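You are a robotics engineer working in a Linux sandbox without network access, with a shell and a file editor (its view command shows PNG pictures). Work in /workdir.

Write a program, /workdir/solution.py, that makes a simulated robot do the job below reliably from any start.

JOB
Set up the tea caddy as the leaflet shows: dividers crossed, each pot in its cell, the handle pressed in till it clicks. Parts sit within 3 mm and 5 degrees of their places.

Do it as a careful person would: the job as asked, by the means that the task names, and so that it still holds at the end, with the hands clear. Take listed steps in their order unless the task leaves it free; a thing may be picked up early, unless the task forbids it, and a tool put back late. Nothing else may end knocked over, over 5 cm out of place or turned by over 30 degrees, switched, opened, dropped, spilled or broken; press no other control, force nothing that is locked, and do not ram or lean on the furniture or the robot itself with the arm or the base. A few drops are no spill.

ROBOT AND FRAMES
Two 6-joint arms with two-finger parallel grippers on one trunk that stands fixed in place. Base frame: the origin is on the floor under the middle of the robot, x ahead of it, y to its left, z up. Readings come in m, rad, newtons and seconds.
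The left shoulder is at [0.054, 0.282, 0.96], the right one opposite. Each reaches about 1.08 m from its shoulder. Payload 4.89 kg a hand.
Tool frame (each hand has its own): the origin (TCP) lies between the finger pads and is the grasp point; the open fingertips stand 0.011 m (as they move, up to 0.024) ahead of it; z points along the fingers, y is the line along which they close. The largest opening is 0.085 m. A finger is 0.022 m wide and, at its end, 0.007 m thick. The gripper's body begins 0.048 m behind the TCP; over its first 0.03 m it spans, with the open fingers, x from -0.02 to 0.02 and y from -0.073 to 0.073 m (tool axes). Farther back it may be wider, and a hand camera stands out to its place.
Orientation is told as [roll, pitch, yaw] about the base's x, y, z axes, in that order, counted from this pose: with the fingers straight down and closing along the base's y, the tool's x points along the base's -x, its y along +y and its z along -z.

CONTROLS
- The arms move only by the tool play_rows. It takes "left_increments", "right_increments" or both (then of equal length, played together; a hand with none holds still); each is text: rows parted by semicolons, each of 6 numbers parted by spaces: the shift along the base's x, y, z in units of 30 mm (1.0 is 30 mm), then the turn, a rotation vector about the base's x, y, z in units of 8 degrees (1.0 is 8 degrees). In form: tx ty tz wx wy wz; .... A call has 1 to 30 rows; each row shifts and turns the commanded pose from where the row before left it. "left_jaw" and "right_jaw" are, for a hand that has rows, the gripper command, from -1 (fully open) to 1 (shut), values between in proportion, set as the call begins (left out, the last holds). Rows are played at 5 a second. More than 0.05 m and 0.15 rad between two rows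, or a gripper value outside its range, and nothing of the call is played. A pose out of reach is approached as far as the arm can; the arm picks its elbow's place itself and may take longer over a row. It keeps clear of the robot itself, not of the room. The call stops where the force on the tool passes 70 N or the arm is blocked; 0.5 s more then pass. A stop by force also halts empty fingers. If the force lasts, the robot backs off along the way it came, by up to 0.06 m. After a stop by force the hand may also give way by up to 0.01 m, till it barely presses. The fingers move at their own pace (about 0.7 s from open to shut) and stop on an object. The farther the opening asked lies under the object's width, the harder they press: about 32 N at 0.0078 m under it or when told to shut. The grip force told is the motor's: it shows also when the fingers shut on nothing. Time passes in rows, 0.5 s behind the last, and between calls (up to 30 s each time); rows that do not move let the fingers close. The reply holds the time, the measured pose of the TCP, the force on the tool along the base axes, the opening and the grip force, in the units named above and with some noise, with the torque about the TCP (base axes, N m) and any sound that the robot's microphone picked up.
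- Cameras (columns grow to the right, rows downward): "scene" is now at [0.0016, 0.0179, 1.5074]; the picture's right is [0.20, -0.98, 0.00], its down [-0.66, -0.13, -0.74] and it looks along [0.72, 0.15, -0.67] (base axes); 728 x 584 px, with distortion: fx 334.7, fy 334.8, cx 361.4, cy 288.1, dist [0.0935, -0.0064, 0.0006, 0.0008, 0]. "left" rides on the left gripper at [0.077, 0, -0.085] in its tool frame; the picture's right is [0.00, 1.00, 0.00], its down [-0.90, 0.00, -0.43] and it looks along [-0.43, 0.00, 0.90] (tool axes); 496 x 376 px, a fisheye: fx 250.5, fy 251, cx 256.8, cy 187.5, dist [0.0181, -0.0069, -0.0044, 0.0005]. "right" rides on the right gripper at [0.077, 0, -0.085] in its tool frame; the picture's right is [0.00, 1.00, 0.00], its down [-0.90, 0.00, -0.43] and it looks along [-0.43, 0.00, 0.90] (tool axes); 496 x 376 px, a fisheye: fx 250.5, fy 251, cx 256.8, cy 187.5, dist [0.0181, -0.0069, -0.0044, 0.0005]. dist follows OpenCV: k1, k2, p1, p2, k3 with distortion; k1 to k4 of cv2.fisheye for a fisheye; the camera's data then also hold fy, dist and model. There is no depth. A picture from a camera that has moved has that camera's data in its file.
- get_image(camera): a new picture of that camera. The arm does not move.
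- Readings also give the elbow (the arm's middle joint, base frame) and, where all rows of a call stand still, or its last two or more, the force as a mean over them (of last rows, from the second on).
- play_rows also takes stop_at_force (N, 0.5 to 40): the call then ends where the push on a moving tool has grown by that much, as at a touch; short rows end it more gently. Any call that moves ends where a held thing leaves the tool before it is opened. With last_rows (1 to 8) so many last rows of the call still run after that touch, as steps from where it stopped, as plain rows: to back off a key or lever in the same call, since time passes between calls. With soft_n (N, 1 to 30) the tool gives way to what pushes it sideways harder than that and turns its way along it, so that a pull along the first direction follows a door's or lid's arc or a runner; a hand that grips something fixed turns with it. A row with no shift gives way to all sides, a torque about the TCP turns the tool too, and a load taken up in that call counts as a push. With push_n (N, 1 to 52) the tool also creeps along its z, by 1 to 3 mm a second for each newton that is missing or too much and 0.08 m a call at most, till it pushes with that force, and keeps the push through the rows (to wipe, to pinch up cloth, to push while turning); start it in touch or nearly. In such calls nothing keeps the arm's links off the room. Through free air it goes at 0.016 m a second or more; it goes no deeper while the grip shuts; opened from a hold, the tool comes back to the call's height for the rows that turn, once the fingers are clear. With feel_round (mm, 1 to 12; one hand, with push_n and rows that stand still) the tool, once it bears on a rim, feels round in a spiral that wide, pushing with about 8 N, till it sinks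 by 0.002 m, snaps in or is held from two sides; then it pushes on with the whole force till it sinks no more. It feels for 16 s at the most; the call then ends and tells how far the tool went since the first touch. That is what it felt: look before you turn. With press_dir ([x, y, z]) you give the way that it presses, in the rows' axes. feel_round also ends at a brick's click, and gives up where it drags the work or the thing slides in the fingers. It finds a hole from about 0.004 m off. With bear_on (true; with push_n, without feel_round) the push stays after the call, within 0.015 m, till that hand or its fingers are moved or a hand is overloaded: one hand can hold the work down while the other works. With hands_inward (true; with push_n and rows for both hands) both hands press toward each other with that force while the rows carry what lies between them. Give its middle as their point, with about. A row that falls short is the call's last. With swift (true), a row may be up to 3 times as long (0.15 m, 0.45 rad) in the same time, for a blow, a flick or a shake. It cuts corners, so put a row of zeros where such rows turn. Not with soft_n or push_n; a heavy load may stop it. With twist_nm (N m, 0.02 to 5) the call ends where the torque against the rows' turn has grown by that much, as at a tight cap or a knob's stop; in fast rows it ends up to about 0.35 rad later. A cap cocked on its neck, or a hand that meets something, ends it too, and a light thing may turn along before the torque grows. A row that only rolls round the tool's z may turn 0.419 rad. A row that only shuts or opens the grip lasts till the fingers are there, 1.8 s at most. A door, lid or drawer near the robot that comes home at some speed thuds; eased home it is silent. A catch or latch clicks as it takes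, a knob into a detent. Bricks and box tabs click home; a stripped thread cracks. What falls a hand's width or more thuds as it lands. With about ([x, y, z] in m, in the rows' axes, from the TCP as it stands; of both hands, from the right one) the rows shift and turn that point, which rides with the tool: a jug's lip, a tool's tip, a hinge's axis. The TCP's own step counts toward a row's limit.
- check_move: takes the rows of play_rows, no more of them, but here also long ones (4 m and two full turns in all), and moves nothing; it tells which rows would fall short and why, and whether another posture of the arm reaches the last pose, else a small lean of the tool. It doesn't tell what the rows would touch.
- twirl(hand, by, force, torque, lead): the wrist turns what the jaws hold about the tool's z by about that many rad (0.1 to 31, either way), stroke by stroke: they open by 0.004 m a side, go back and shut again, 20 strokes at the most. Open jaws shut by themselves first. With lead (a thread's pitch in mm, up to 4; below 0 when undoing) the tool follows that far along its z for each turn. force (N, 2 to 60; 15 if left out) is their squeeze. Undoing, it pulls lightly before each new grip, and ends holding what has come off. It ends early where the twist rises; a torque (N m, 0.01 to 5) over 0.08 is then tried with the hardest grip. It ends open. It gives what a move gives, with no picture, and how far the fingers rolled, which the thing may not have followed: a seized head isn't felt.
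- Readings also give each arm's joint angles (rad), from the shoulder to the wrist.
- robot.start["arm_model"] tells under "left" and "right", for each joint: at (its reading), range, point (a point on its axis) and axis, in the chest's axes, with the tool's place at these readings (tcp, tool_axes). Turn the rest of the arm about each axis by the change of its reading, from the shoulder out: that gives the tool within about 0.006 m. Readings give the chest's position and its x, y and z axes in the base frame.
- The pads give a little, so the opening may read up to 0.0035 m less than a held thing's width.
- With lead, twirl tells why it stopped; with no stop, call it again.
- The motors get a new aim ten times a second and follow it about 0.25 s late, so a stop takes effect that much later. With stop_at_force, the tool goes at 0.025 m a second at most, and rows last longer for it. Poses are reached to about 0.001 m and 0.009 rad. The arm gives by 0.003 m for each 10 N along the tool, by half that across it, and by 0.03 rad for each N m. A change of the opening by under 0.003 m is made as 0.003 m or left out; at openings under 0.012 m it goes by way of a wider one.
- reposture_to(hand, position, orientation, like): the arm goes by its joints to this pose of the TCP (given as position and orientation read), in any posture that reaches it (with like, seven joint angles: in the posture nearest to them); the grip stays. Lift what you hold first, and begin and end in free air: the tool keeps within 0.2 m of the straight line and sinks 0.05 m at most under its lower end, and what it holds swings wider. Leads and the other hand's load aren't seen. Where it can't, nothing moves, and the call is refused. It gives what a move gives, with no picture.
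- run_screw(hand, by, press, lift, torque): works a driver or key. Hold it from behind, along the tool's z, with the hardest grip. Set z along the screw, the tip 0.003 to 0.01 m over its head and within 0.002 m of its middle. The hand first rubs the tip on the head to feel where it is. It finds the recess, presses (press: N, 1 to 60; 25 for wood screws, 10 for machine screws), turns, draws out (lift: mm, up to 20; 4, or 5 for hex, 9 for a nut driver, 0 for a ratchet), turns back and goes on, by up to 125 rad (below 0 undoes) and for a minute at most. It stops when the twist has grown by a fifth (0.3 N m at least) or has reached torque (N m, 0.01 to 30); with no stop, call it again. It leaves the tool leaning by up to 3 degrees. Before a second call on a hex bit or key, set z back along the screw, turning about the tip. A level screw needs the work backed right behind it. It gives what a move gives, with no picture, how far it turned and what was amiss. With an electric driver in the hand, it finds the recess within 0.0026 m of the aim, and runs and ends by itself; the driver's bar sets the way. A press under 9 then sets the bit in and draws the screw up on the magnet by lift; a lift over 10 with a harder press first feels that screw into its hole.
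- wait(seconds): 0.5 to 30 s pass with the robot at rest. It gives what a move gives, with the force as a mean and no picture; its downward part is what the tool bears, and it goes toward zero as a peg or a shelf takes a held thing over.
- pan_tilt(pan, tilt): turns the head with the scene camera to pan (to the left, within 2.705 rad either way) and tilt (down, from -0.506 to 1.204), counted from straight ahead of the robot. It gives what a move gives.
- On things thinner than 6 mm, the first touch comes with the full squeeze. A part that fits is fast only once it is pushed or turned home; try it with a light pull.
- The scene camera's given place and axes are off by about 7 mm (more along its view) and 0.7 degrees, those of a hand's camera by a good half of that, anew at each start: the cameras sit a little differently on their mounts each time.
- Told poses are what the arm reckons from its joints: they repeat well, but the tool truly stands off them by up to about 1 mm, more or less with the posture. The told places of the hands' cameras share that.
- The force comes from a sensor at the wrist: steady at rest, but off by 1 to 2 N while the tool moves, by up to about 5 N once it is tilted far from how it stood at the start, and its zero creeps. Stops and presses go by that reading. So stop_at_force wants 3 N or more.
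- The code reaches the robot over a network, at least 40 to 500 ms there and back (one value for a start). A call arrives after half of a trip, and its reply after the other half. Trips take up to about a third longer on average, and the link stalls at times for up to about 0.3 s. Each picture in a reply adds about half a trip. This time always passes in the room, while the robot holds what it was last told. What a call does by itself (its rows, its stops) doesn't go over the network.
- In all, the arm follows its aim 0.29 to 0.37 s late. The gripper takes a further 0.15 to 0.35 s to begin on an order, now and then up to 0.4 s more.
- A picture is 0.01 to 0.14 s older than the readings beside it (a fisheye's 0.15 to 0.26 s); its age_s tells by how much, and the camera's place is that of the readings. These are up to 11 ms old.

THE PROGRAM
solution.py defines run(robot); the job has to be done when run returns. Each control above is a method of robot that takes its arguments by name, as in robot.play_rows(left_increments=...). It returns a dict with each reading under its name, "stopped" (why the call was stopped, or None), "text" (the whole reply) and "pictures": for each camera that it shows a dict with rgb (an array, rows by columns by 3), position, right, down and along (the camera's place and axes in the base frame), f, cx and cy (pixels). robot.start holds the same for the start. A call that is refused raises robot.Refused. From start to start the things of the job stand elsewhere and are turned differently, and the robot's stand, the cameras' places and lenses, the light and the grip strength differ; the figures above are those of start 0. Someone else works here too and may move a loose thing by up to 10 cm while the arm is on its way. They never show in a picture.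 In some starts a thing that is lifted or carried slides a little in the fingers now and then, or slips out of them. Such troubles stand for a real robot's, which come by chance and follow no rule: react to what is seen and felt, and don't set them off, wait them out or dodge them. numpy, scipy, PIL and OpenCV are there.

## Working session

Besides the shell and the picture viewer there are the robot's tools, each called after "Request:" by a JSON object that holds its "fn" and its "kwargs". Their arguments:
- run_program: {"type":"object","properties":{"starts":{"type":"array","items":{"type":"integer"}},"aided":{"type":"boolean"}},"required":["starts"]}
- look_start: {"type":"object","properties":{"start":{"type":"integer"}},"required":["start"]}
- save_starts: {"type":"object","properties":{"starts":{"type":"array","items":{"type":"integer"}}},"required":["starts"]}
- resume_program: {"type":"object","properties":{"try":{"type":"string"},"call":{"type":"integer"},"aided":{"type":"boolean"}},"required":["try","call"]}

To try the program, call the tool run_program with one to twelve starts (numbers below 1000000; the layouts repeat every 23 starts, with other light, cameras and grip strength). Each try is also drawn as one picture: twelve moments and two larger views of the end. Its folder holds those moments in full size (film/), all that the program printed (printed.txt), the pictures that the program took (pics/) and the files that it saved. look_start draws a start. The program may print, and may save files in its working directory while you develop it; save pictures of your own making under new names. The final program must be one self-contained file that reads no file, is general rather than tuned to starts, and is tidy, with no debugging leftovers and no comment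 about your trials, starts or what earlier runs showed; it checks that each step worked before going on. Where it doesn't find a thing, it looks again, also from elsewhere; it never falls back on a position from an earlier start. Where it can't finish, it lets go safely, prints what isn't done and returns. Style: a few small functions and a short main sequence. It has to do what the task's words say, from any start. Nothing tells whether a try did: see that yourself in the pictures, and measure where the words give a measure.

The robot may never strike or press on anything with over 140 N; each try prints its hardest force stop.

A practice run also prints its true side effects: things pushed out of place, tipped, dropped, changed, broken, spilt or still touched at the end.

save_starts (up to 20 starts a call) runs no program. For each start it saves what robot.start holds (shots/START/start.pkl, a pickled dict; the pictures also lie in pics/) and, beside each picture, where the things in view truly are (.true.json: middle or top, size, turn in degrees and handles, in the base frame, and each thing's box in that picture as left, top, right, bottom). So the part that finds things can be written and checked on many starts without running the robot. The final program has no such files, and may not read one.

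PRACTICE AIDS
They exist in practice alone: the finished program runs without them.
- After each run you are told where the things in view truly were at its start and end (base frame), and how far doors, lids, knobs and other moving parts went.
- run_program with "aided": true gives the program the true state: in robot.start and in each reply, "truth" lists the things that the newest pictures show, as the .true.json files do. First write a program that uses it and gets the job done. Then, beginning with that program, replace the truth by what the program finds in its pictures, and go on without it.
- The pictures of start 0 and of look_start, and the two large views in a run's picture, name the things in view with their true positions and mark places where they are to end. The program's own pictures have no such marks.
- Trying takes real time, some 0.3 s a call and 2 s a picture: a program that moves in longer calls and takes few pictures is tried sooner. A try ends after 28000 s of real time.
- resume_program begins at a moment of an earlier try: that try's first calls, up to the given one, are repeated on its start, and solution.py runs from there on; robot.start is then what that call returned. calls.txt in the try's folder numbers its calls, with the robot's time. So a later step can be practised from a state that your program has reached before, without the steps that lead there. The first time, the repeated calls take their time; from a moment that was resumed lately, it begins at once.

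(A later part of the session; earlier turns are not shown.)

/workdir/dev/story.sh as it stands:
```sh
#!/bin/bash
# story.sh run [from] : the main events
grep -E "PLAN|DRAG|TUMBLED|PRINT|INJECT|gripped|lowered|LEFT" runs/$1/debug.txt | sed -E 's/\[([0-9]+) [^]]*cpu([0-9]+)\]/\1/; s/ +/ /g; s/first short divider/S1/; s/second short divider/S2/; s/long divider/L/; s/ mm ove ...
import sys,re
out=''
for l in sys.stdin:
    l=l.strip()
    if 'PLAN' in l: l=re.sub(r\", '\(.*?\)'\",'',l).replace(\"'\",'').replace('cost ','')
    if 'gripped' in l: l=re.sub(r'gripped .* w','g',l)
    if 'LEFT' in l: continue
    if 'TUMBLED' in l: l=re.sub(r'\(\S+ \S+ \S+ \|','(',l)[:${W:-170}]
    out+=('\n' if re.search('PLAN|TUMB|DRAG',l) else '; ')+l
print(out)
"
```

```bash
cd /workdir; sed -i 's/s\/long divider\/L\/;/s\/long divider\/L\/; s\/ pot\/\/;/' dev/story.sh; W=135 dev/story.sh 022_start7 | cut -c1-200; W=135 dev/story.sh 022_start13 90 | cut -c1-170;  dev/story.sh 022_start9 90
```

```text
9 PLAN S1 (left 0.50 w 5); 15 g 4.9; 16 INJECTED DROP S1 row 9 of 18; [18] PRINT the S1 slipped out.
30 TUMBLED S1 0.78 ( 77.20 -0.28 176.11) middle [817.5 250.1 746.2] truth [(([788., 316., 769.]), -4.0, 0), (([817., 249., 747.]), -4.0
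30 DRAG S1 (898.9 244.6 768.2 | 0.00 0.00 86.11) [-71. 5. -0.]
46 TUMBLED S1 0.81 ( -90.43 0.34 -3.09) middle [782.4 249.8 741.9] truth [(([788., 316., 769.]), -4.0, 0), (([782., 249., 742.]), -3.0,
46 DRAG S1 (855.5 245.8 767.8 | -0.00 -20.00 -3.09) [-71. 4. 0.]
62 TUMBLED S1 0.80 ( 90.83 -0.45 177.01) middle [723.1 253.1 742.2] truth [(([788., 316., 769.]), -4.0, 0), (([723., 252., 742.]), -3.0
62 PLAN S1 (left 0.28 w 42) (right 0.14 w 5) (left 0.00 w 5); 68 g 0.0; [68] PRINT the S1 is not between the fingers.
80 TUMBLED S1 0.83 ( 88.21 -0.40 -175.27) middle [727.6 238. 742.1] truth [(([789., 314., 769.]), -3.0, 0), (([727., 237., 742.]), 5.0,
80 PLAN S1 (left 0.28 w 42) (right 0.06 w 5) (left 0.00 w 5); 86 g 41.9; 93 g 5.2; 103 g 4.9; 111 low 1.3
126 TUMBLED S1 0.77 ( -0.15 0.12 -2.34) middle [786.5 279.7 769.1] truth [(([789., 314., 769.]), -3.0, 0), (([786., 279., 769.]), 177.0
126 PLAN S1 (left 0.49 w 5); 132 g 4.9; [133] PRINT the S1 slipped out.
145 TUMBLED S1 0.74 ( -0.20 0.12 -2.54) middle [785.5 279.2 769.3] truth [(([789., 314., 769.]), -3.0, 0), (([785., 278., 769.]), 177.0
145 PLAN S1 (left 0.48 w 5); 151 g 4.9; [152] PRINT the S1 slipped out.
164 TUMBLED S1 0.75 ( -0.94 -27.95 105.10) middle [859.9 161.5 796.1] truth [(([789., 314., 769.]), -3.0, 0), (([859., 161., 796.]), 10
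164 PLAN S1 (left 0.89 w 5); 169 g 4.9; [170] PRINT the S1 slipped out.
182 TUMBLED S1 0.74 ( -0.00 0.02 -5.48) middle [794.9 253.7 761.5] truth [(([789., 314., 769.]), -3.0, 0), (([795., 253., 761.]), 174.0
182 PLAN S1 (left 0.91 w 5); 188 g 4.9; 194 low 27.6; [194] PRINT the S1 slipped out.
206 TUMBLED S1 0.77 ( -1.50 0.23 97.18) middle [859.6 142.2 771.1] truth [(([789., 314., 769.]), -3.0, 0), (([859., 141., 771.]), 97.0,
206 PLAN S2 (left 0.75 w 5); 211 g 4.9; 212 INJECTED DROP S2 row 7 of 19; [214] PRINT the S2 slipped out.
226 TUMBLED S2 0.82 ( 90.82 0.62 -11.54) middle [786.6 239.1 742.4] truth [(([786., 238., 742.]), -12.0, 90), (([859., 141., 771.]), 97
226 DRAG S2 (871.4 244.2 765.2 | 0.00 0.00 -86.54) [-91. -5. 0.]
242 TUMBLED S2 0.84 ( -88.61 -0.41 176.32) middle [711.8 230. 742. ] truth [(([711., 229., 742.]), -4.0, 90), (([859., 141., 771.]), 97
242 PLAN S2 (left 0.20 w 42) (right 0.06 w 5) (left 0.00 w 5); 247 g 41.9; 255 g 5.2; 265 g 5.2; 273 low 0.7
288 TUMBLED S2 0.72 ( 0.20 0.21 -2.18) middle [789.6 315.5 769.1] truth [(([789., 314., 769.]), 178.0, 0), (([859., 141., 771.]), 97.0,
288 PLAN S2 (left 0.77 w 5); 294 g 4.9; 301 low -0.3
304 PLAN handle (left 0.01 w 18); 310 g 18.0; 311 INJECTED DROP handle row 5 of 10; [313] PRINT the handle slipped out.
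325 TUMBLED handle 0.73 ( -28.03 0.09 -2.49) middle [794.1 412.5 802.8] truth [(([794., 412., 803.]), -3.0, 28)]
325 PLAN handle (left 0.59 w 6) (right 0.27 w 16) (left 0.00 w 18); 330 g 5.9; 337 g 16.0; 347 g 18.0; 354 low -0.8
369 TUMBLED handle 0.74 ( 0.15 0.00 177.27) middle [787.5 275.5 804.8] truth [(([787., 275., 804.]), -3.0, 0)]
369 PLAN L (left 0.54 w 5); 375 g 4.9; 382 low 0.2
385 PLAN cardamom (left 0.00 w 37); 391 g 38.0; 392 INJECTED DROP cardamom row 4 of 12; [394] PRINT the cardamom slipped out.
406 TUMBLED cardamom 0.61 ( 85.79 21.66 -111.84) middle [650.5 13.2 764.4] truth [(([650., 13., 765.]), -110.0, 90)]
406 PLAN cardamom (left 1.74 w 37); 412 g 37.3; 417 low 3.6
432 TUMBLED cardamom 0.72 ( -0.42 0.51 -46.95) middle [730. -21.7 776.5] truth [(([730., -23., 777.]), -108.0, 0)]
432 PLAN cardamom (left 0.02 w 37); 438 g 38.0; 444 low -0.1
447 PLAN sugar (left 0.00 w 37); 452 g 38.0; 453 INJECTED DROP sugar row 10 of 16; [455] PRINT the sugar slipped out.
467 TUMBLED sugar 0.48 ( 86.74 9.12 -21.61) middle [759.3 -34.4 764.6] truth [(([759., -36., 765.]), -20.0, 90)]
475 TUMBLED sugar 0.54 ( 88.99 -80.49 -19.05) middle [758.4 -35. 764.8] truth [(([759., -36., 765.]), -20.0, 90)]
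475 PLAN sugar (left 1.90 w 37); 481 g 37.3; 486 low -0.1
500 TUMBLED sugar 0.63 ( -1.23 -1.62 121.21) middle [732.5 -20.2 776.2] truth [(([732., -22., 777.]), 94.0, 0)]
500 PLAN sugar (left 0.04 w 37); 505 g 37.3; 510 low 1.5
513 PLAN tea (left 1.72 w 37); 519 g 38.0; 524 low -0.4
527 PLAN milk powder (left 0.04 w 37); 532 g 37.6; 533 INJECTED DROP milk powder row 5 of 12; [535] PRINT the milk powder slipped out.
547 TUMBLED milk powder 0.67 ( -0.16 0.58 -40.40) middle [626.7 131.8 776.8] truth [(([627., 131., 777.]), -102.0, 0)]
547 PLAN milk powder (left 0.05 w 37); 553 g 38.0; 559 low 0.4
562 PLAN coffee (left 0.71 w 37); 568 g 38.0; 569 INJECTED DROP coffee row 5 of 16; [571] PRINT the coffee slipped out.
583 TUMBLED coffee 0.60 ( -88.17 59.59 -30.52) middle [ 834.4 -108.4 764.6] truth [(([ 834., -109., 765.]), 147.0, 90)]
583 PLAN coffee (left 2.08 w 37); 589 g 37.6; [590] PRINT the coffee slipped out.
603 TUMBLED coffee 0.60 ( 91.14 -37.75 89.30) middle [ 867.2 -131.4 765.1] truth [(([ 867., -133., 765.]), 90.0, 90)]
603 PLAN coffee (left 0.00 w 49) (right 0.00 w 37); 609 g 48.8; 616 g 38.0; 624 low -0.8
639 TUMBLED coffee 0.65 ( -0.93 0.09 -166.67) middle [731.6 -19.6 776.1] truth [(([731., -21., 777.]), -168.0, 0)]
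639 PLAN coffee (left 0.06 w 37); 644 g 37.6; 649 low -0.3; [650] PRINT KeyError('CAP reached')

97 TUMBLED cardamom 0.67 ( 89.31 21.39 -30.78) middle [747.3 595. 763.8] truth [(([746., 594., 765.]), -31.0, 90)]
97 PLAN cardamom (left 0.00 w 49) (right 0.00 w 37); 103 g 49.6; 110 g 38.4; 118 low 0.3
133 TUMBLED cardamom 0.70 ( 0.07 -0.25 61.51) middle [563.7 400. 776.4] truth [(([563., 400., 777.]), 148.0, 0)]
133 PLAN cardamom (left 0.01 w 37); 138 g 38.0; [139] PRINT the cardamom slipped out.
151 TUMBLED cardamom 0.70 ( 0.34 -0.11 36.71) middle [564.7 398.5 776.3] truth [(([564., 398., 777.]), 143.0, 0)]
151 PLAN cardamom (left 0.01 w 37); 157 g 38.0; 162 low -0.1
165 PLAN sugar (left 0.06 w 37); 171 g 37.2; 172 INJECTED DROP sugar row 4 of 14; [174] PRINT the sugar slipped out.
186 TUMBLED sugar 0.50 ( -179.52 -6.00 148.75) middle [751.2 393.1 776.8] truth [(([751., 392., 777.]), -163.0, 180)]
194 TUMBLED sugar 0.51 ( 175.54 0.71 -96.58) middle [752.3 392.4 776.5] truth [(([751., 392., 777.]), -163.0, 180)]
194 PLAN sugar (left 0.00 w 49) (right 0.00 w 49) (left 0.00 w 37); 200 g 50.0; 208 g 49.2; 219 g 37.2; 227 low 2.2
241 TUMBLED sugar 0.61 ( 0.12 -0.19 -58.37) middle [744.1 500. 775.9] truth [(([743., 500., 777.]), -41.0, 0)]
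241 PLAN sugar (left 0.06 w 37); 247 g 37.2; 252 low 0.7
255 PLAN tea (left 0.08 w 37); 260 g 37.6; 261 INJECTED DROP tea row 5 of 14; [263] PRINT the tea slipped out.
275 TUMBLED tea 0.08 ( -6.84 -32.83 -38.52) middle [372.5 653.1 824.6] truth [(([-550., 118., 25.]), -99.0, 90)]
283 TUMBLED tea 0.07 ( 163.57 -30.67 -105.52) middle [501. 559.7 788.1] truth [(([-550., 118., 25.]), -99.0, 90)]
291 TUMBLED tea 0.17 ( -66.36 -20.96 -66.01) middle [816. 598.3 794.6] truth [(([-550., 118., 25.]), -99.0, 90)]
299 TUMBLED tea 0.11 ( 3.41 -11.13 109.80) middle [620.5 821.8 781.1] truth [(([-550., 118., 25.]), -99.0, 90)]
307 TUMBLED tea 0.21 ( 162.20 53.13 21.79) middle [738.9 322.3 776.3] truth [(([-550., 118., 25.]), -99.0, 90)]
315 TUMBLED tea 0.12 ( 24.97 56.05 158.25) middle [370.6 661.1 816. ] truth [(([-550., 118., 25.]), -99.0, 90)]; [315] PRINT Stopped, as the tea was not found. Not in pla
; 99 g 38.0; 100 INJECTED DROP sugar row 7 of 17; [102] PRINT the sugar slipped out.
115 TUMBLED sugar 0.52 ( 85.37 -38.89 54.46) middle [1043.2 -46. 764.6] truth [(([1043., -46., 765.]), 53.0, 90)]; [115] PRINT Stopped, as no way was found to move the sugar. Not in place: sugar pot, tea pot, milk powder pot, coffee pot, ginger pot, handle.
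```

```bash
cd /workdir; ls; cat build.sh; wc -l src/*; ls runs | tail -20
```

```text
build.sh
cases
dev
pics
runs
shots
solution.py
src
src_008
src_016
src_018
src_022
start0
view
#!/bin/bash
# build.sh [final | 'python config line']
cd /workdir
if [ "$1" = final ]; then cat src/[a-y]_*.py | grep -v '# dbg$' > solution.py; else cat src/[a-z]_*.py | sed "s/^#CONFIG/$1/" > solution.py; fi
python -m py_compile solution.py && wc -l solution.py; rm -rf __pycache__
  326 src/a_geometry.py
  384 src/b_vision.py
  104 src/c_arm.py
  195 src/d_scene.py
  313 src/e_plan.py
  251 src/f_job.py
  209 src/z_debug.py
 1782 total
017_start16
017_start18
017_start20
017_start22
018_start17
018_start19
018_start20
018_start21
019_start10
019_start17
019_start19
019_start3
020_start17
021_start17
022_start1
022_start12
022_start13
022_start4
022_start7
022_start9
```

```bash
cd /workdir; cat src/a_geometry.py src/b_vision.py
```

```text
"""Sets up the tea caddy as its leaflet shows: dividers, pots, handle.

Every thing is a small solid model whose outline is fitted to the edges in the hand
cameras' pictures. Poses are 4 x 4 matrices; lengths are in m unless they carry MM.
"""
import collections
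import contextlib
import functools
import itertools

import cv2
import numpy as np
from numpy.linalg import inv, norm
from scipy import ndimage
from scipy.spatial import ConvexHull
from scipy.spatial.transform import Rotation

MM = 0.001
DEG = np.pi / 180
TABLE_HEIGHT = 0.74
UP, DOWN = np.array([0.0, 0.0, 1.0]), np.diag([-1.0, 1.0, -1.0, 1.0])


class Stuck(Exception):
    """A step that could not be done."""


class Mishap(Exception):
    """A step that went wrong and can be tried again."""


# ---------------------------------------------------------------- poses and shapes

def frame(x=0.0, y=0.0, z=0.0, roll=0.0, pitch=0.0, yaw=0.0):
    pose = np.eye(4)
    pose[:3, :3] = Rotation.from_euler("xyz", [roll, pitch, yaw]).as_matrix()
    pose[:3, 3] = x, y, z
    return pose


def apply(pose, points):
    return np.asarray(points) @ pose[:3, :3].T + pose[:3, 3]


def shifted(pose, shift, turn):
    """A pose after a shift and a turn (a rotation vector), both in the base's axes."""
    result = frame(*pose[:3, 3] + shift)
    result[:3, :3] = Rotation.from_rotvec(turn).as_matrix() @ pose[:3, :3]
    return result


def raised(pose, by):
    return frame(z=by) @ pose


def heading(pose):
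    return np.arctan2(pose[1, 0], pose[0, 0])


def on_table(pose):
    return frame(*pose[:2, 3], TABLE_HEIGHT, yaw=heading(pose))


def tilt(pose):
    return np.arccos(np.clip(pose[2, 2], -1, 1))


def turn_between(a, b):
    return Rotation.from_matrix(b[:3, :3] @ a[:3, :3].T).as_rotvec()


def wrap(angle):
    return (angle + np.pi) % (2 * np.pi) - np.pi


def unit(vectors):
    return vectors / (norm(vectors, axis=-1, keepdims=True) + 1e-12)


def cost_of(option):
    return option[0]


def grid(radius, step):
    """Level offsets that cover a square."""
    ticks = np.arange(-round(radius / step), round(radius / step) + 1) * step
    return np.array([(x, y, 0.0) for x in ticks for y in ticks])


def box(x0, x1, y0, y1, z0, z1, mirror=""):
    """A box given in mm, with its mirror images in x and y if asked."""
    boxes = [np.array([[x0, y0, z0], [x1, y1, z1]]) * MM]
    for axis in mirror:
        flip = np.where(np.arange(3) == "xy".index(axis), -1, 1)
        boxes += [np.sort(b * flip, axis=0) for b in boxes]
    return boxes


class Blocks:
    """A shape made of boxes, alike after each of its `turns` about z. Its `core` shows its colour."""

    def __init__(self, boxes, core=None, turns=(0.0, np.pi), step=2.5 * MM):
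        self.boxes, self.turns = np.array(boxes), turns
        self.middle = (self.boxes.min((0, 1)) + self.boxes.max((0, 1))) / 2
        low, high = np.swapaxes(core or boxes, 0, 1)
        self.core = np.vstack([low + share * (high - low) for share in (0.2, 0.4, 0.6, 0.8)])
        points, tangents = [], []
        for (start, end), axis in itertools.product(self.boxes, range(3)):
            along, a, b = np.roll(np.eye(3), -axis, axis=0)
            size = end - start
            count = max(1, int(size[axis] / step))
            line = start + np.outer((np.arange(count) + 0.5) / count, along * size)
            edges = np.vstack([line + (i * a + j * b) * size for i in (0, 1) for j in (0, 1)])
            filled = sum(self.distance(edges + 0.2 * MM * (i * a + j * b)) < 0
                         for i in (-1, 1) for j in (-1, 1))
            points.append(edges[filled % 2 == 1])
            tangents.append(np.tile(along, (len(points[-1]), 1)))
        self.points, self.tangents = np.vstack(points), np.vstack(tangents)

    def inner(self):
        """Points 2 mm under the surface."""
        return Blocks(self.boxes + [[2 * MM], [-2 * MM]]).points[::3]

    def distance(self, points):
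        beyond = np.maximum(self.boxes[:, 0] - points[:, None], points[:, None] - self.boxes[:, 1])
        return (norm(np.maximum(beyond, 0), axis=2) + np.minimum(beyond.max(2), 0)).min(1)

    def hides(self, eye, points):
        rays = (points - eye + 1e-9)[:, None]
        a, b = (self.boxes[:, 0] + 1e-5 - eye) / rays, (self.boxes[:, 1] - 1e-5 - eye) / rays
        enter, leave = np.minimum(a, b).max(2), np.maximum(a, b).min(2)
        return ((enter < leave) & (leave > 0) & (enter < 1 - MM / norm(rays, axis=2))).any(1)

    def outline(self, eye, stride=1):
        seen = ~self.hides(eye, self.points[::stride])
        return self.points[::stride][seen], self.tangents[::stride][seen]


class Pot:
    """A round body with a narrower cap."""
    DRUMS = np.array([[24.7, 2, 48], [18.7, 58, 73.6]]) * MM
    SOLIDS = np.array([[24.3, 2, 47.6], [21.0, 47, 52], [18.3, 52, 73.2]]) * MM
    turns, middle = np.arange(24) * 15 * DEG, 37 * MM * UP

    def __init__(self):
        around = np.arange(60) * 6 * DEG
        ring = np.column_stack([np.cos(around), np.sin(around), np.zeros(60)])
        self.points = np.vstack([ring * r + [0, 0, z] for r, *ends in self.DRUMS for z in ends])
        self.tangents = np.tile(np.cross([0, 0, 1], ring), (4, 1))
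        self.core = np.vstack([ring[::10] * r * MM + [0, 0, z * MM]
                               for r, z in ((6, 72), (14, 72), (14, 62), (21, 50))])
        self.inner = self.middle + 0.9 * (self.points - self.middle)

    def distance(self, points):
        radial, z = norm(points[:, :2], axis=1)[:, None], points[:, 2:]
        radius, low, high = self.SOLIDS.T
        return np.maximum(radial - radius, np.maximum(low - z, z - high)).min(1) - 0.7 * MM

    def hides(self, eye, points):
        rays = points - eye + 1e-9
        radius, low, high = self.SOLIDS.T
        flat = (rays[:, :2] ** 2).sum(1)[:, None]
        nearest = -(rays[:, :2] @ eye[:2])[:, None] / flat
        half = np.sqrt(np.maximum(nearest ** 2 - (eye[:2] @ eye[:2] - radius ** 2) / flat, 0))
        a, b = (low - eye[2]) / rays[:, 2:], (high - eye[2]) / rays[:, 2:]
        enter = np.maximum(nearest - half, np.minimum(a, b))
        leave = np.minimum(nearest + half, np.maximum(a, b))
        return ((enter < leave) & (leave > 0) & (enter < 1)).any(1)

    def outline(self, eye, stride=1):
        points, tangents = [self.points], [self.tangents]
        for (radius, low, high), side in itertools.product(self.DRUMS, (-1, 1)):
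            at = np.arctan2(eye[1], eye[0]) + side * np.arccos(min(1, radius / norm(eye[:2])))
            points.append([(radius * np.cos(at), radius * np.sin(at), z)
                           for z in np.arange(low + 2 * MM, high, 2.5 * MM)])
            tangents.append(np.tile([0.0, 0.0, 1.0], (len(points[-1]), 1)))
        points, tangents = np.vstack(points)[::stride], np.vstack(tangents)[::stride]
        seen = ~self.hides(eye, points)
        return points[seen], tangents[seen]


def fingertip(opening):
    """How far the fingertips stand ahead of the TCP at this opening."""
    return np.sqrt(0.0575 ** 2 - (opening / 2 - 0.0057) ** 2) - 0.0332


@functools.lru_cache(maxsize=None)
def gripper(opening_mm, margin=0.0):
    """Fingers, linkages, palm and camera in the tool frame, grown sideways by a margin."""
    half, tip = opening_mm / 2, fingertip(opening_mm * MM) / MM
    swing = 0.8 * (1 - opening_mm / 85)
    knuckle = (30.6 + 31.7 * np.cos(swing - 0.12), -83.1 + 31.7 * np.sin(swing - 0.12))
    boxes = (box(-11, 11, half, half + 7, tip - 38, tip, "y")
             + box(-8, 8, half + 7, half + 13, tip - 45, tip - 6, "y")
             + box(-10, 10, half + 7, half + 25, tip - 56, tip - 38, "y")
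             + box(-18, 18, -32, 32, -80, -49) + box(-36, 36, -38, 38, -290, -78)
             + box(-54, -30, -20, 20, -100, -60) + box(68, 102, -15, 15, -115, -84))
    for depth, start, end in ((14, (half + 25.5, tip - 51), knuckle),
                              (19.5, (half + 7.5, tip - 44.5), (13.2, -77))):
        for y, z in np.linspace(start, end, 6):
            boxes += box(-depth, depth, y - 6, y + 6, z - 6, z + 6, "y")
    return Blocks(np.array(boxes) + np.outer([-1, 1], [margin, margin, 0]), step=10 * MM)


# ---------------------------------------------------------------- the kit and the leaflet
# Each shape has x along its length and z up from its foot.

CADDY = Blocks(box(-94, 94, -64.5, 64.5, 0, 10.3) + box(-94, 94, 60.5, 64.5, 10.3, 52, "y")
               + box(90, 94, -60.5, 60.5, 10.3, 52, "x") + box(32.8, 90, 56.5, 60.5, 10.3, 52, "xy")
               + box(-26.2, 26.2, 56.5, 60.5, 10.3, 52, "y") + box(86, 90, 3.3, 56.5, 10.3, 52, "xy")
               + box(102, 104.2, -13.5, 13.5, 14, 46, "x") + box(94, 102, 11.2, 13.5, 14, 46, "xy"))
RIM = box(0, 90, 59, 62, 49, 51, "xy") + box(88.5, 91.5, -60, 60, 49, 51, "x")
SHORT = Blocks(box(-59.5, 59.5, -2.5, 2.5, 0, 21) + box(3.3, 59.5, -2.5, 2.5, 21, 42, "x"), step=1.2 * MM)
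LONG = Blocks(box(-89, 89, -2.5, 2.5, 21, 42) + box(-26.2, 26.2, -2.5, 2.5, 0, 21)
              + box(32.8, 89, -2.5, 2.5, 0, 21, "x"), step=1.2 * MM)
HANDLE = Blocks(box(95, 101, -10, 10, 0, 112, "x") + box(-95, 95, -8.85, 8.85, 98.7, 109.6), step=2 * MM)
RACK = Blocks(box(-108, 108, -70, 70, 0, 8)
              + [b + [0, y * MM, 0] for y, length, gap in ((-59, 40, 3.7), (-24, 40, 3.7), (11, 50, 3.7), (51, 106, 11.2))
                 for b in box(-length, length, gap, gap + 4.5, 8, 19.5, "y")], turns=(0.0,))
POT = Pot()

# How a standing shape is gripped from above: its width there, the opening to take it, the
# fingertips' height on it, how deep it goes into the caddy, and the places to grip along it.
Handling = collections.namedtuple("Handling", "width opening tips depth places")
HANDLING = {shape: Handling(*np.array(sizes) * MM, np.array(places) * MM) for shape, sizes, places in (
    (SHORT, (5, 18, 18, 42), (0, 20, -20)),
    (LONG, (5, 18, 18, 42), (0, 55, -55)),
    (HANDLE, (18, 36, 88, 28.5), (0, 30, -30)),
    (POT, (37.4, 58, 58, 42), (0,)))}

# How a fallen shape can be pinched, the surest way first: the axis along which the fingers close,
# the width there, the places in x (either side) and z, and how far the fingertips go past them (mm).
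PINCHES = {
    SHORT: (("y", 5, (20, 48), (10, 32), (12, 4)), ("z", 42, (16, 44), (21,), (1.5, -0.5))),
    LONG: (("y", 5, (0, 50, 77), (10, 32), (12, 4)), ("z", 42, (0, 48, 72), (21,), (1.5, -0.5))),
    HANDLE: (("y", 18, (0, 45, 75), (104,), (14, 4)), ("z", 16, (0, 40, 70), (104,), (8, 3)),
             ("x", 6, (98,), (20, 55, 80), (8, 3))),
    POT: (("y", 49.4, (0,), (14, 32), (14, 5)), ("y", 37.4, (0,), (66,), (12, 5)), ("z", 73.6, (0,), (37,), (8, -8))),
}

# Colours against the table's: log of red / green, of blue / green and of brightness; then their spreads.
COLOURS = {
    "oak": ((0.16, -0.42, -0.5), (0.1, 0.2, 0.7)),
    "beech": ((0.3, -0.35, -0.7), (0.12, 0.2, 0.7)),
    "walnut": ((0.28, -0.2, -1.5), (0.17, 0.22, 0.7)),
    "red": ((0.95, -0.05, -0.85), (0.35, 0.25, 0.7)),
    "white": ((-0.04, 0.1, -0.05), (0.08, 0.12, 0.5)),
    "green": ((-0.7, -0.45, -0.8), (0.25, 0.2, 0.7)),
    "yellow": ((0.17, -1.25, -0.4), (0.12, 0.5, 0.7)),
    "black": ((-0.04, 0.12, -1.45), (0.12, 0.17, 0.55)),
    "blue": ((-0.52, 0.62, -0.65), (0.25, 0.25, 0.7)),
}


class Thing:
    """A shape with its pose. It moves with its `carrier`: the rack, the caddy, an arm or none.

    `home` is its place in the caddy, `slot` its place in the rack, and `seat` the place that it
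    is meant to have on its carrier. While it isn't found, it counts as far below the floor.
    """

    def __init__(self, name, shape, colour, home=None, slot=None):
        self.name, self.shape, self.colour, self.home, self.slot = name, shape, colour, home, slot
        self.carrier, self.seat, self.local = None, None, frame(z=-9)

    @property
    def pose(self):
        return self.carrier.pose @ self.local if self.carrier else self.local

    @pose.setter
    def pose(self, pose):
        self.local = inv(self.carrier.pose) @ pose if self.carrier else pose

    @property
    def middle(self):
        return apply(self.pose, self.shape.middle)

    @property
    def stands(self):
        """Whether it stands upright on the table."""
        return tilt(self.pose) < 3 * DEG and abs(self.pose[2, 3] - TABLE_HEIGHT) < 5 * MM

    def ride(self, carrier):
        pose, self.carrier = self.pose, carrier
        self.pose = pose

    @property
    def points(self):
        return apply(self.pose, self.shape.points[::1 + len(self.shape.points) // 250])

    def hides(self, eye, points):
        into = inv(self.pose)
        return self.shape.hides(apply(into, eye), apply(into, points))

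    def distance(self, points):
        return self.shape.distance(apply(inv(self.pose), points))

    def gap(self, other):
        return min(self.distance(other.points).min(), other.distance(self.points).min())

    def misfit(self, pose):
        """How far the thing reaches out of the room that it would take up at this pose."""
        return self.shape.distance(apply(inv(pose), self.points)).max()


def leaflet():
    """The parts in the leaflet's order. The caddy's lettered front faces its -y."""
    def home(x, y, z=10, yaw=0.0):
        return frame(x * MM, y * MM, z * MM, yaw=yaw)

    def slot(y):
        return frame(0, y * MM, 8 * MM)

    return [
        Thing("first short divider", SHORT, "walnut", home(-29.5, 0, yaw=90 * DEG), slot(-59)),
        Thing("second short divider", SHORT, "walnut", home(29.5, 0, yaw=90 * DEG), slot(-24)),
        Thing("long divider", LONG, "walnut", home(0, 0), slot(11)),
        Thing("cardamom pot", POT, "green", home(59, 29.5)),
        Thing("sugar pot", POT, "white", home(0, 29.5)),
        Thing("tea pot", POT, "red", home(-59, 29.5)),
        Thing("milk powder pot", POT, "blue", home(59, -29.5)),
        Thing("coffee pot", POT, "black", home(0, -29.5)),
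        Thing("ginger pot", POT, "yellow", home(-59, -29.5)),
        Thing("handle", HANDLE, "walnut", home(0, 0, 17.5), slot(51)),
    ]


# ---------------------------------------------------------------- pictures

GRID = 5 * MM
MOUNT_SLACK = (4 * MM, 4 * MM, 8 * MM, 0.007, 0.007, 0.007)
RESTING = (0.01, 0.01, 0.3 * MM, 0.0002, 0.0002, 0.1)
ROUGHLY = (0.01, 0.01, 4 * MM, 0.01, 0.01, 0.1)
LOOSELY = (0.01, 0.01, 0.01, 0.1, 0.1, 0.1)


class View:
    """A picture with its camera. `arm` is the arm that carries the camera, if any."""

    def __init__(self, picture, arm=None):
        self.picture, self.arm = picture, arm
        self.rgb = picture["rgb"].astype(np.float32)
        self.told = np.eye(4)
        axes = np.column_stack([picture[key] for key in ("right", "down", "along")])
        self.told[:3, :3], self.told[:3, 3] = Rotation.from_matrix(axes).as_matrix(), picture["position"]
        self.opening = arm.opening if arm else None
        self.free = self.unblocked()

    @property
    def camera(self):
        return self.told @ self.arm.correction if self.arm else self.told
< truncated lines 353-448 >
...the best edge within reach along each normal."""
        steps = np.arange(-reach - 1.5, reach + 1.6, 0.5)
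        profile = 0
        for aside in (-1.5, 0, 1.5):
            at = (pixels + aside * normals[:, ::-1] * [1, -1])[:, None] + steps[:, None] * normals[:, None]
            profile += cv2.remap(self.rgb, at.astype(np.float32), None, cv2.INTER_CUBIC) / 3
        slope = norm(profile[:, 3:] - profile[:, :-3], axis=2)
        contrast = (slope / (norm(profile[:, 3:] + profile[:, :-3], axis=2) / 2 + 40))[:, 1:-1]
        offsets = steps[1:-4] + 0.75
        before, here, after = slope[:, :-2], slope[:, 1:-1], slope[:, 2:]
        peaks = np.where((here >= before) & (here > after) & (contrast > 0.03), np.minimum(contrast, 0.2), 0)
        best = np.arange(len(pixels)), (peaks * np.exp(-(offsets / reach) ** 2)).argmax(1)
        fine = 0.25 * (before - after) / np.minimum(before - 2 * here + after, -1e-6)
        return (offsets + fine.clip(-0.5, 0.5))[best], peaks[best] / 0.2


def visible_outline(view, shape, pose, others, most=2000):
    """The shape's outline points in plain view: in the shape's frame, then as in View.normals."""
    points, tangents = shape.outline(apply(inv(pose), view.eye), 1 + len(shape.points) // most)
    placed, tangents = apply(pose, points), tangents @ pose[:3, :3].T
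    seen = norm(np.cross(unit(placed - view.eye), tangents), axis=1) > 0.2
    if others is not None:
        seen &= view.shows(placed, others)
    return (points[seen], *view.normals(placed[seen], tangents[seen]))


def fit(views, shape, start, slack, others=(), reaches=(6, 3, 1.5, 1.5), axes=np.eye(4), guesses=None):
    """The pose near `start` that lays the shape's outline on the edges in the views.

    `slack` is how far it may be off, as shifts and turns about `axes`. With `guesses`, the pose
    as each view alone has it, the camera's place on its gripper is corrected too.
    """
    pivot = axes.copy()
    pivot[:3, 3] = apply(start, shape.middle)
    stiffness = 1 / np.r_[slack, MOUNT_SLACK if guesses else [1e-9] * 6] ** 2
    arm, state, pose = views[0].arm, np.zeros(12), start
    correction = arm.correction if guesses else None
    for stage, reach in enumerate(reaches):
        matches = []
        for view, guess in zip(views, guesses if guesses and not stage else itertools.repeat(pose)):
            points, pixels, normals, _ = visible_outline(view, shape, guess, others)
            if len(points):
                offsets, weights = view.nearest_edges(pixels, normals, reach if guess is pose else 1.5)
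                matches.append((view, points, pixels + offsets[:, None] * normals, normals, weights))
        for _ in range(4):
            hessian, gradient = np.diag(stiffness), stiffness * state
            for view, points, targets, normals, weights in matches:
                seen = apply(inv(view.camera) @ pose, points)
                pixels = view.lens(seen)
                misses = ((pixels - targets) * normals).sum(1)
                pull = np.column_stack([((view.lens(seen + d) - pixels) * normals).sum(1) / 1e-5
                                        for d in np.eye(3) * 1e-5])
                turned = pull @ (inv(view.camera) @ pivot)[:3, :3]
                levers = apply(inv(pivot) @ pose, points) - state[:3]
                jacobian = np.hstack([turned, np.cross(levers, turned), -pull, -np.cross(seen, pull)])
                trust = 2 * weights / (1 + (misses / (0.3 * reach)) ** 2)
                hessian = hessian + jacobian.T @ (jacobian * trust[:, None])
                gradient = gradient + jacobian.T @ (misses * trust)
            state -= np.linalg.solve(hessian, gradient)
            pose = pivot @ frame(*state[:6]) @ inv(pivot) @ start
            if guesses:
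                arm.correction = correction @ frame(*state[6:])
    return pose


def share_in_view(view, thing, others):
    """The share of a thing's outline on the camera's side that nothing else hides."""
    seen, whole = (len(visible_outline(view, thing.shape, thing.pose, hiding, 400)[0]) for hiding in (others, None))
    return seen / max(1, whole)


def matched(view, thing, others):
    """A thing's outline points in plain view, and from 0 to 1 how well each lies on an edge."""
    points, pixels, normals, directions = visible_outline(view, thing.shape, thing.pose, others)
    if not len(points):
        return points, np.zeros(0)
    offsets, weights = view.nearest_edges(pixels, normals, 2.5)
    return points, (weights > 0) * np.exp(-(offsets / 1.2) ** 2) * np.minimum(2 * view.sample(view.edges, pixels, directions), 1)


def agreement(view, thing, others=()):
    """From 0 to 1: how well the view bears out that the thing is at its pose."""
    met, core = matched(view, thing, others)[1], apply(thing.pose, thing.shape.core)
    core = core[view.shows(core, others)]
    if len(met) < 30 or len(core) < 2 or share_in_view(view, thing, others) < 0.2:
        return 0.0
    colour = view.sample(view.likeness(thing.colour), view.pixels(core)).mean()
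    return met.sum() / (len(met) + 10) * min(1.0, colour / 0.6)


def colour_scores(view, thing, centre, radius, stances):
    """How well the colour suits each stance at each point of a grid around `centre`."""
    likeness = view.likeness(thing.colour) * view.free
    margin, size = 26, 2 * round(radius / GRID) + 1
    ground = centre + grid(radius + margin * GRID, GRID)

    @functools.cache
    def layer(height):
        return view.sample(likeness, view.pixels(ground + [0, 0, height * GRID])).reshape(size + 2 * margin, -1)

    core = thing.shape.core[::1 + len(thing.shape.core) // 32]
    return np.array([np.mean([layer(k)[i:i + size, j:j + size] for i, j, k in cells], axis=0)
                     for cells in (np.rint(apply(s, core) / GRID).astype(int) + [margin, margin, 0] for s in stances)])


def candidates(view, thing, centre, radius, stances, count=5):
    """The likeliest rough poses of a thing that stands in one of `stances` around `centre`."""
    tiles = 2 * round(radius / (9 * GRID)) + 1
    colours = colour_scores(view, thing, centre, (9 * tiles - 1) / 2 * GRID, stances)
    colours = colours.reshape(-1, tiles, 9, tiles, 9).swapaxes(2, 3).reshape(-1, 81)
    spread = int(np.clip(0.003 * view.picture["f"] / norm(view.eye - centre), 1, 6))
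    edges = cv2.dilate(view.edges, np.ones((2 * spread + 1,) * 2, np.uint8))
    edges[~view.free] = 0.4
    places = list(itertools.product(stances, centre + 9 * grid(tiles // 2 * GRID, GRID)))
    shifts, found, best = grid(4 * GRID, GRID), [], colours.max(1)
    for index in np.argsort(-best)[:min(300, (best > max(0.3, min(0.6, 0.75 * best.max()))).sum())]:
        pose = frame(*places[index][1]) @ places[index][0]
        points, _, _, directions = visible_outline(view, thing.shape, pose, None, most=200)
        shape = view.sample(edges, view.pixels(apply(pose, points) + shifts[:, None]), directions)
        scores = shape.mean(1) * np.minimum(colours[index] / 0.7, 1)
        found.append((scores.max(), frame(*shifts[scores.argmax()]) @ pose))
    return [pose for _, pose in sorted(found, key=cost_of)[-count:]]


def upright(thing, span=np.pi):
    """Stances of a standing thing, turned by up to `span` from its known heading."""
    steps = int(min(span, np.pi / len(thing.shape.turns)) / (5.9 * DEG)) * (thing.shape is not POT)
    return [frame(yaw=heading(thing.pose) + step * 6 * DEG) for step in range(-steps, steps + 1)]


def search(view, thing, centre, radius, stances, others):
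    """The agreement and pose of the best match for a thing in one view; its known pose is favoured."""
    known, matches = thing.pose, []
    slack = ROUGHLY if view.arm and not view.arm.calibrated else RESTING
    resting = on_table(known)
    for guess in [resting] + candidates(view, thing, centre, radius, stances):
        thing.pose = fit([view], thing.shape, guess, slack, others)
        matches.append((agreement(view, thing, others) - 0.04 * (guess is not resting), thing.pose))
    thing.pose = known
    return max(matches, key=cost_of)


def clues(view, thing, others):
    """A view's edges, spread out, and its likeness to a thing's colour; dimmed where others explain them."""
    known, likeness = np.zeros(view.edges.shape, np.uint8), view.likeness(thing.colour)
    for other in others:
        _, pixels, _, directions = visible_outline(view, other.shape, other.pose, [o for o in others if o is not other])
        for turn in (-1, 0, 1):
            known[(*np.rint(pixels).astype(int).T[::-1], (directions + turn) % 8)] = 1
        if other.colour == thing.colour:
            likeness[view.covered(other.shape.boxes, other.pose)] *= 0.5
    edges = view.edges * (1 - np.float32(0.7) * cv2.dilate(known, np.ones((4, 4), np.uint8)))
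    edges = sum(cv2.dilate(edges, np.ones((size, size), np.uint8)) for size in (1, 3, 7, 13)) / 4
    edges[~view.free], likeness[~view.free] = 0.3, 0.4
    return edges, likeness


@functools.cache
def outlines(shape):
    """Many bearings, and for each the shape's outline from there: points about its middle, and tangents."""
    bearings = unit(np.random.default_rng(0).normal(size=(400, 3)))
    seen = [np.array(shape.outline(shape.middle + 0.3 * bearing)) for bearing in bearings]
    seen = np.array([outline[:, np.linspace(0, outline.shape[1] - 1, 56).astype(int)] for outline in seen])
    seen[:, 0] -= shape.middle
    return bearings, seen


def rate(view, edges, likeness, shape, turns, middles):
    """A quick stand-in for the agreement, for many poses at once."""
    bearings, seen = outlines(shape)
    turning, middles = turns.as_matrix().swapaxes(1, 2), middles[:, None]
    seen = seen[(turns.inv().apply(view.eye - middles[:, 0]) @ bearings.T).argmax(1)] @ turning[:, None]
    pixels, _, directions = view.normals(seen[:, 0] + middles, seen[:, 1])
    colours = view.sample(likeness, view.pixels((shape.core - shape.middle) @ turning + middles))
    sunk = np.clip((TABLE_HEIGHT - (seen[:, 0] + middles)[..., 2].min(1)) / 0.01, 0, 1)
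    return view.sample(edges, pixels, directions).mean(1) * np.minimum(colours.mean(1) / 0.7, 1) * (1 - sunk ** 2)


def scatter(random, shape, centre, radius, count):
    """Random turns and middles of a shape around `centre`. Most of them lie or stand on the table."""
    rolls = random.choice([0, 90, 90, 90], count) * DEG
    askew = random.normal(size=(count, 3)) * random.choice([0.02, 0.2, 1.2], (count, 1))
    turns = Rotation.from_euler("xz", np.c_[rolls, random.uniform(0, 2 * np.pi, count)]) * Rotation.from_rotvec(askew)
    lowest = (turns.as_matrix()[:, 2] @ (shape.points[::10] - shape.middle).T).min(1)
    heights = TABLE_HEIGHT - lowest + random.choice([0, 0, 0, 10, 10, 30, 52, 70], count) * MM
    return turns, np.c_[centre[:2] + random.uniform(-radius, radius, (count, 2)), heights]


def tumbled(views, thing, centre, radius, others):
    """The likeliest rough poses of a thing that lies in any way around `centre`. Random guesses climb."""
    random, shape = np.random.default_rng(1), thing.shape
    evidence = [(view, *clues(view, thing, others)) for view in views]

    def rating(turns, middles):
        return np.hstack([sum(rate(*clue, shape, turns[i:i + 2000], middles[i:i + 2000]) for clue in evidence)
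                          for i in range(0, len(turns), 2000)])

    turns, middles = scatter(random, shape, centre, radius, 60000)
    scores = rating(turns, middles)
    for count, rounds in ((2500, 8), (800, 20), (250, 40), (80, 80)):
        best = np.argsort(-scores)[:count]
        turns, middles, scores = turns[best], middles[best], scores[best]
        for _ in range(rounds):
            steps = random.normal(size=(2, count, 3)) * 0.1 ** random.random((2, count, 1))
            tried = turns * Rotation.from_rotvec(0.3 * steps[0] * (1 if shape is POT else [2, 0.5, 0.5]))
            moved = middles + 0.01 * steps[1]
            new = rating(tried, moved)
            better = new > scores
            turns[better], middles[better], scores[better] = tried[better], moved[better], new[better]
    poses = [shifted(np.eye(4), middles[i], turns[i].as_rotvec()) @ frame(*-shape.middle) for i in np.argsort(-scores)]
    return distinct(poses, lambda pose: np.r_[apply(pose, shape.middle), 0.03 * abs(pose[:3, 2])], 6 * MM)[:6]


def distinct(items, place_of, apart):
    """The items whose places lie apart from those of the items before them."""
    kept = []
    for item in items:
        if all(norm(place_of(item) - place_of(other)) > apart for other in kept):
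            kept.append(item)
    return kept


def plausibility(thing, others):
    """From 0 to 1; less where a thing would float, or sink into the table or into other things."""
    gap = min(thing.points[:, 2].min() - TABLE_HEIGHT, *map(thing.gap, others))
    inside = np.any([other.distance(apply(thing.pose, thing.shape.core)) < 0 for other in others], axis=0)
    return (1 - inside.mean()) * (1.0 if abs(gap) < 5 * MM else 0.7)


def notch_evidence(views, divider, others):
    """The evidence for a divider's notches, which alone tell which way up it is."""
    points, met = map(np.concatenate, zip(*(matched(view, divider, others) for view in views)))
    met = met[(abs(points - divider.shape.middle)[:, ::2] < [40 * MM, 20.9 * MM]).all(1)]
    return (met - 0.41).sum()


def best_fit(views, thing, guesses, others):
    """Gives a thing the best fit from these guesses, each also tried upside down. Returns the agreement."""
    sides, matches = (np.eye(4), frame(*thing.shape.middle, roll=np.pi) @ frame(*-thing.shape.middle)), []
    for guess, side in itertools.product(guesses, sides):
        thing.pose = fit(views, thing.shape, guess @ side, LOOSELY, others)
        scores = sorted(agreement(view, thing, others) for view in views)
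        matches.append((np.mean(scores[len(views) // 3:]) * plausibility(thing, others), thing.pose))
    score, best = max(matches, key=cost_of)
    ways_up = []
    for side in sides[:2 if thing.shape in (SHORT, LONG) else 1]:
        thing.pose = best @ side
        ways_up.append((notch_evidence(views, thing, others), thing.pose))
    thing.pose = max(ways_up, key=cost_of)[1]
    return score


def lettering(view, wall, others):
    """How much the middle of a long wall varies along its length; None if it can't be seen well."""
    face = np.array([[(x, -64.6, z) for x in range(-60, 61)] for z in range(16, 38)]) * MM
    points = apply(wall, face)
    seen = view.shows(points.reshape(-1, 3), others).reshape(points.shape[:2]).all(0)
    if -unit(view.eye - points.mean((0, 1))) @ wall[:3, 1] < 0.22 or seen.sum() < 45:
        return None
    patch = np.log(cv2.remap(view.rgb[..., 0], view.pixels(points).astype(np.float32), None, cv2.INTER_CUBIC) + 10)
    detail = ndimage.gaussian_filter(patch, (2, 1)) - ndimage.gaussian_filter(patch, (2, 6))
    note('patch', patch, seen)  # dbg
    return np.percentile(np.abs(detail[:, seen]).max(0), 50)
```

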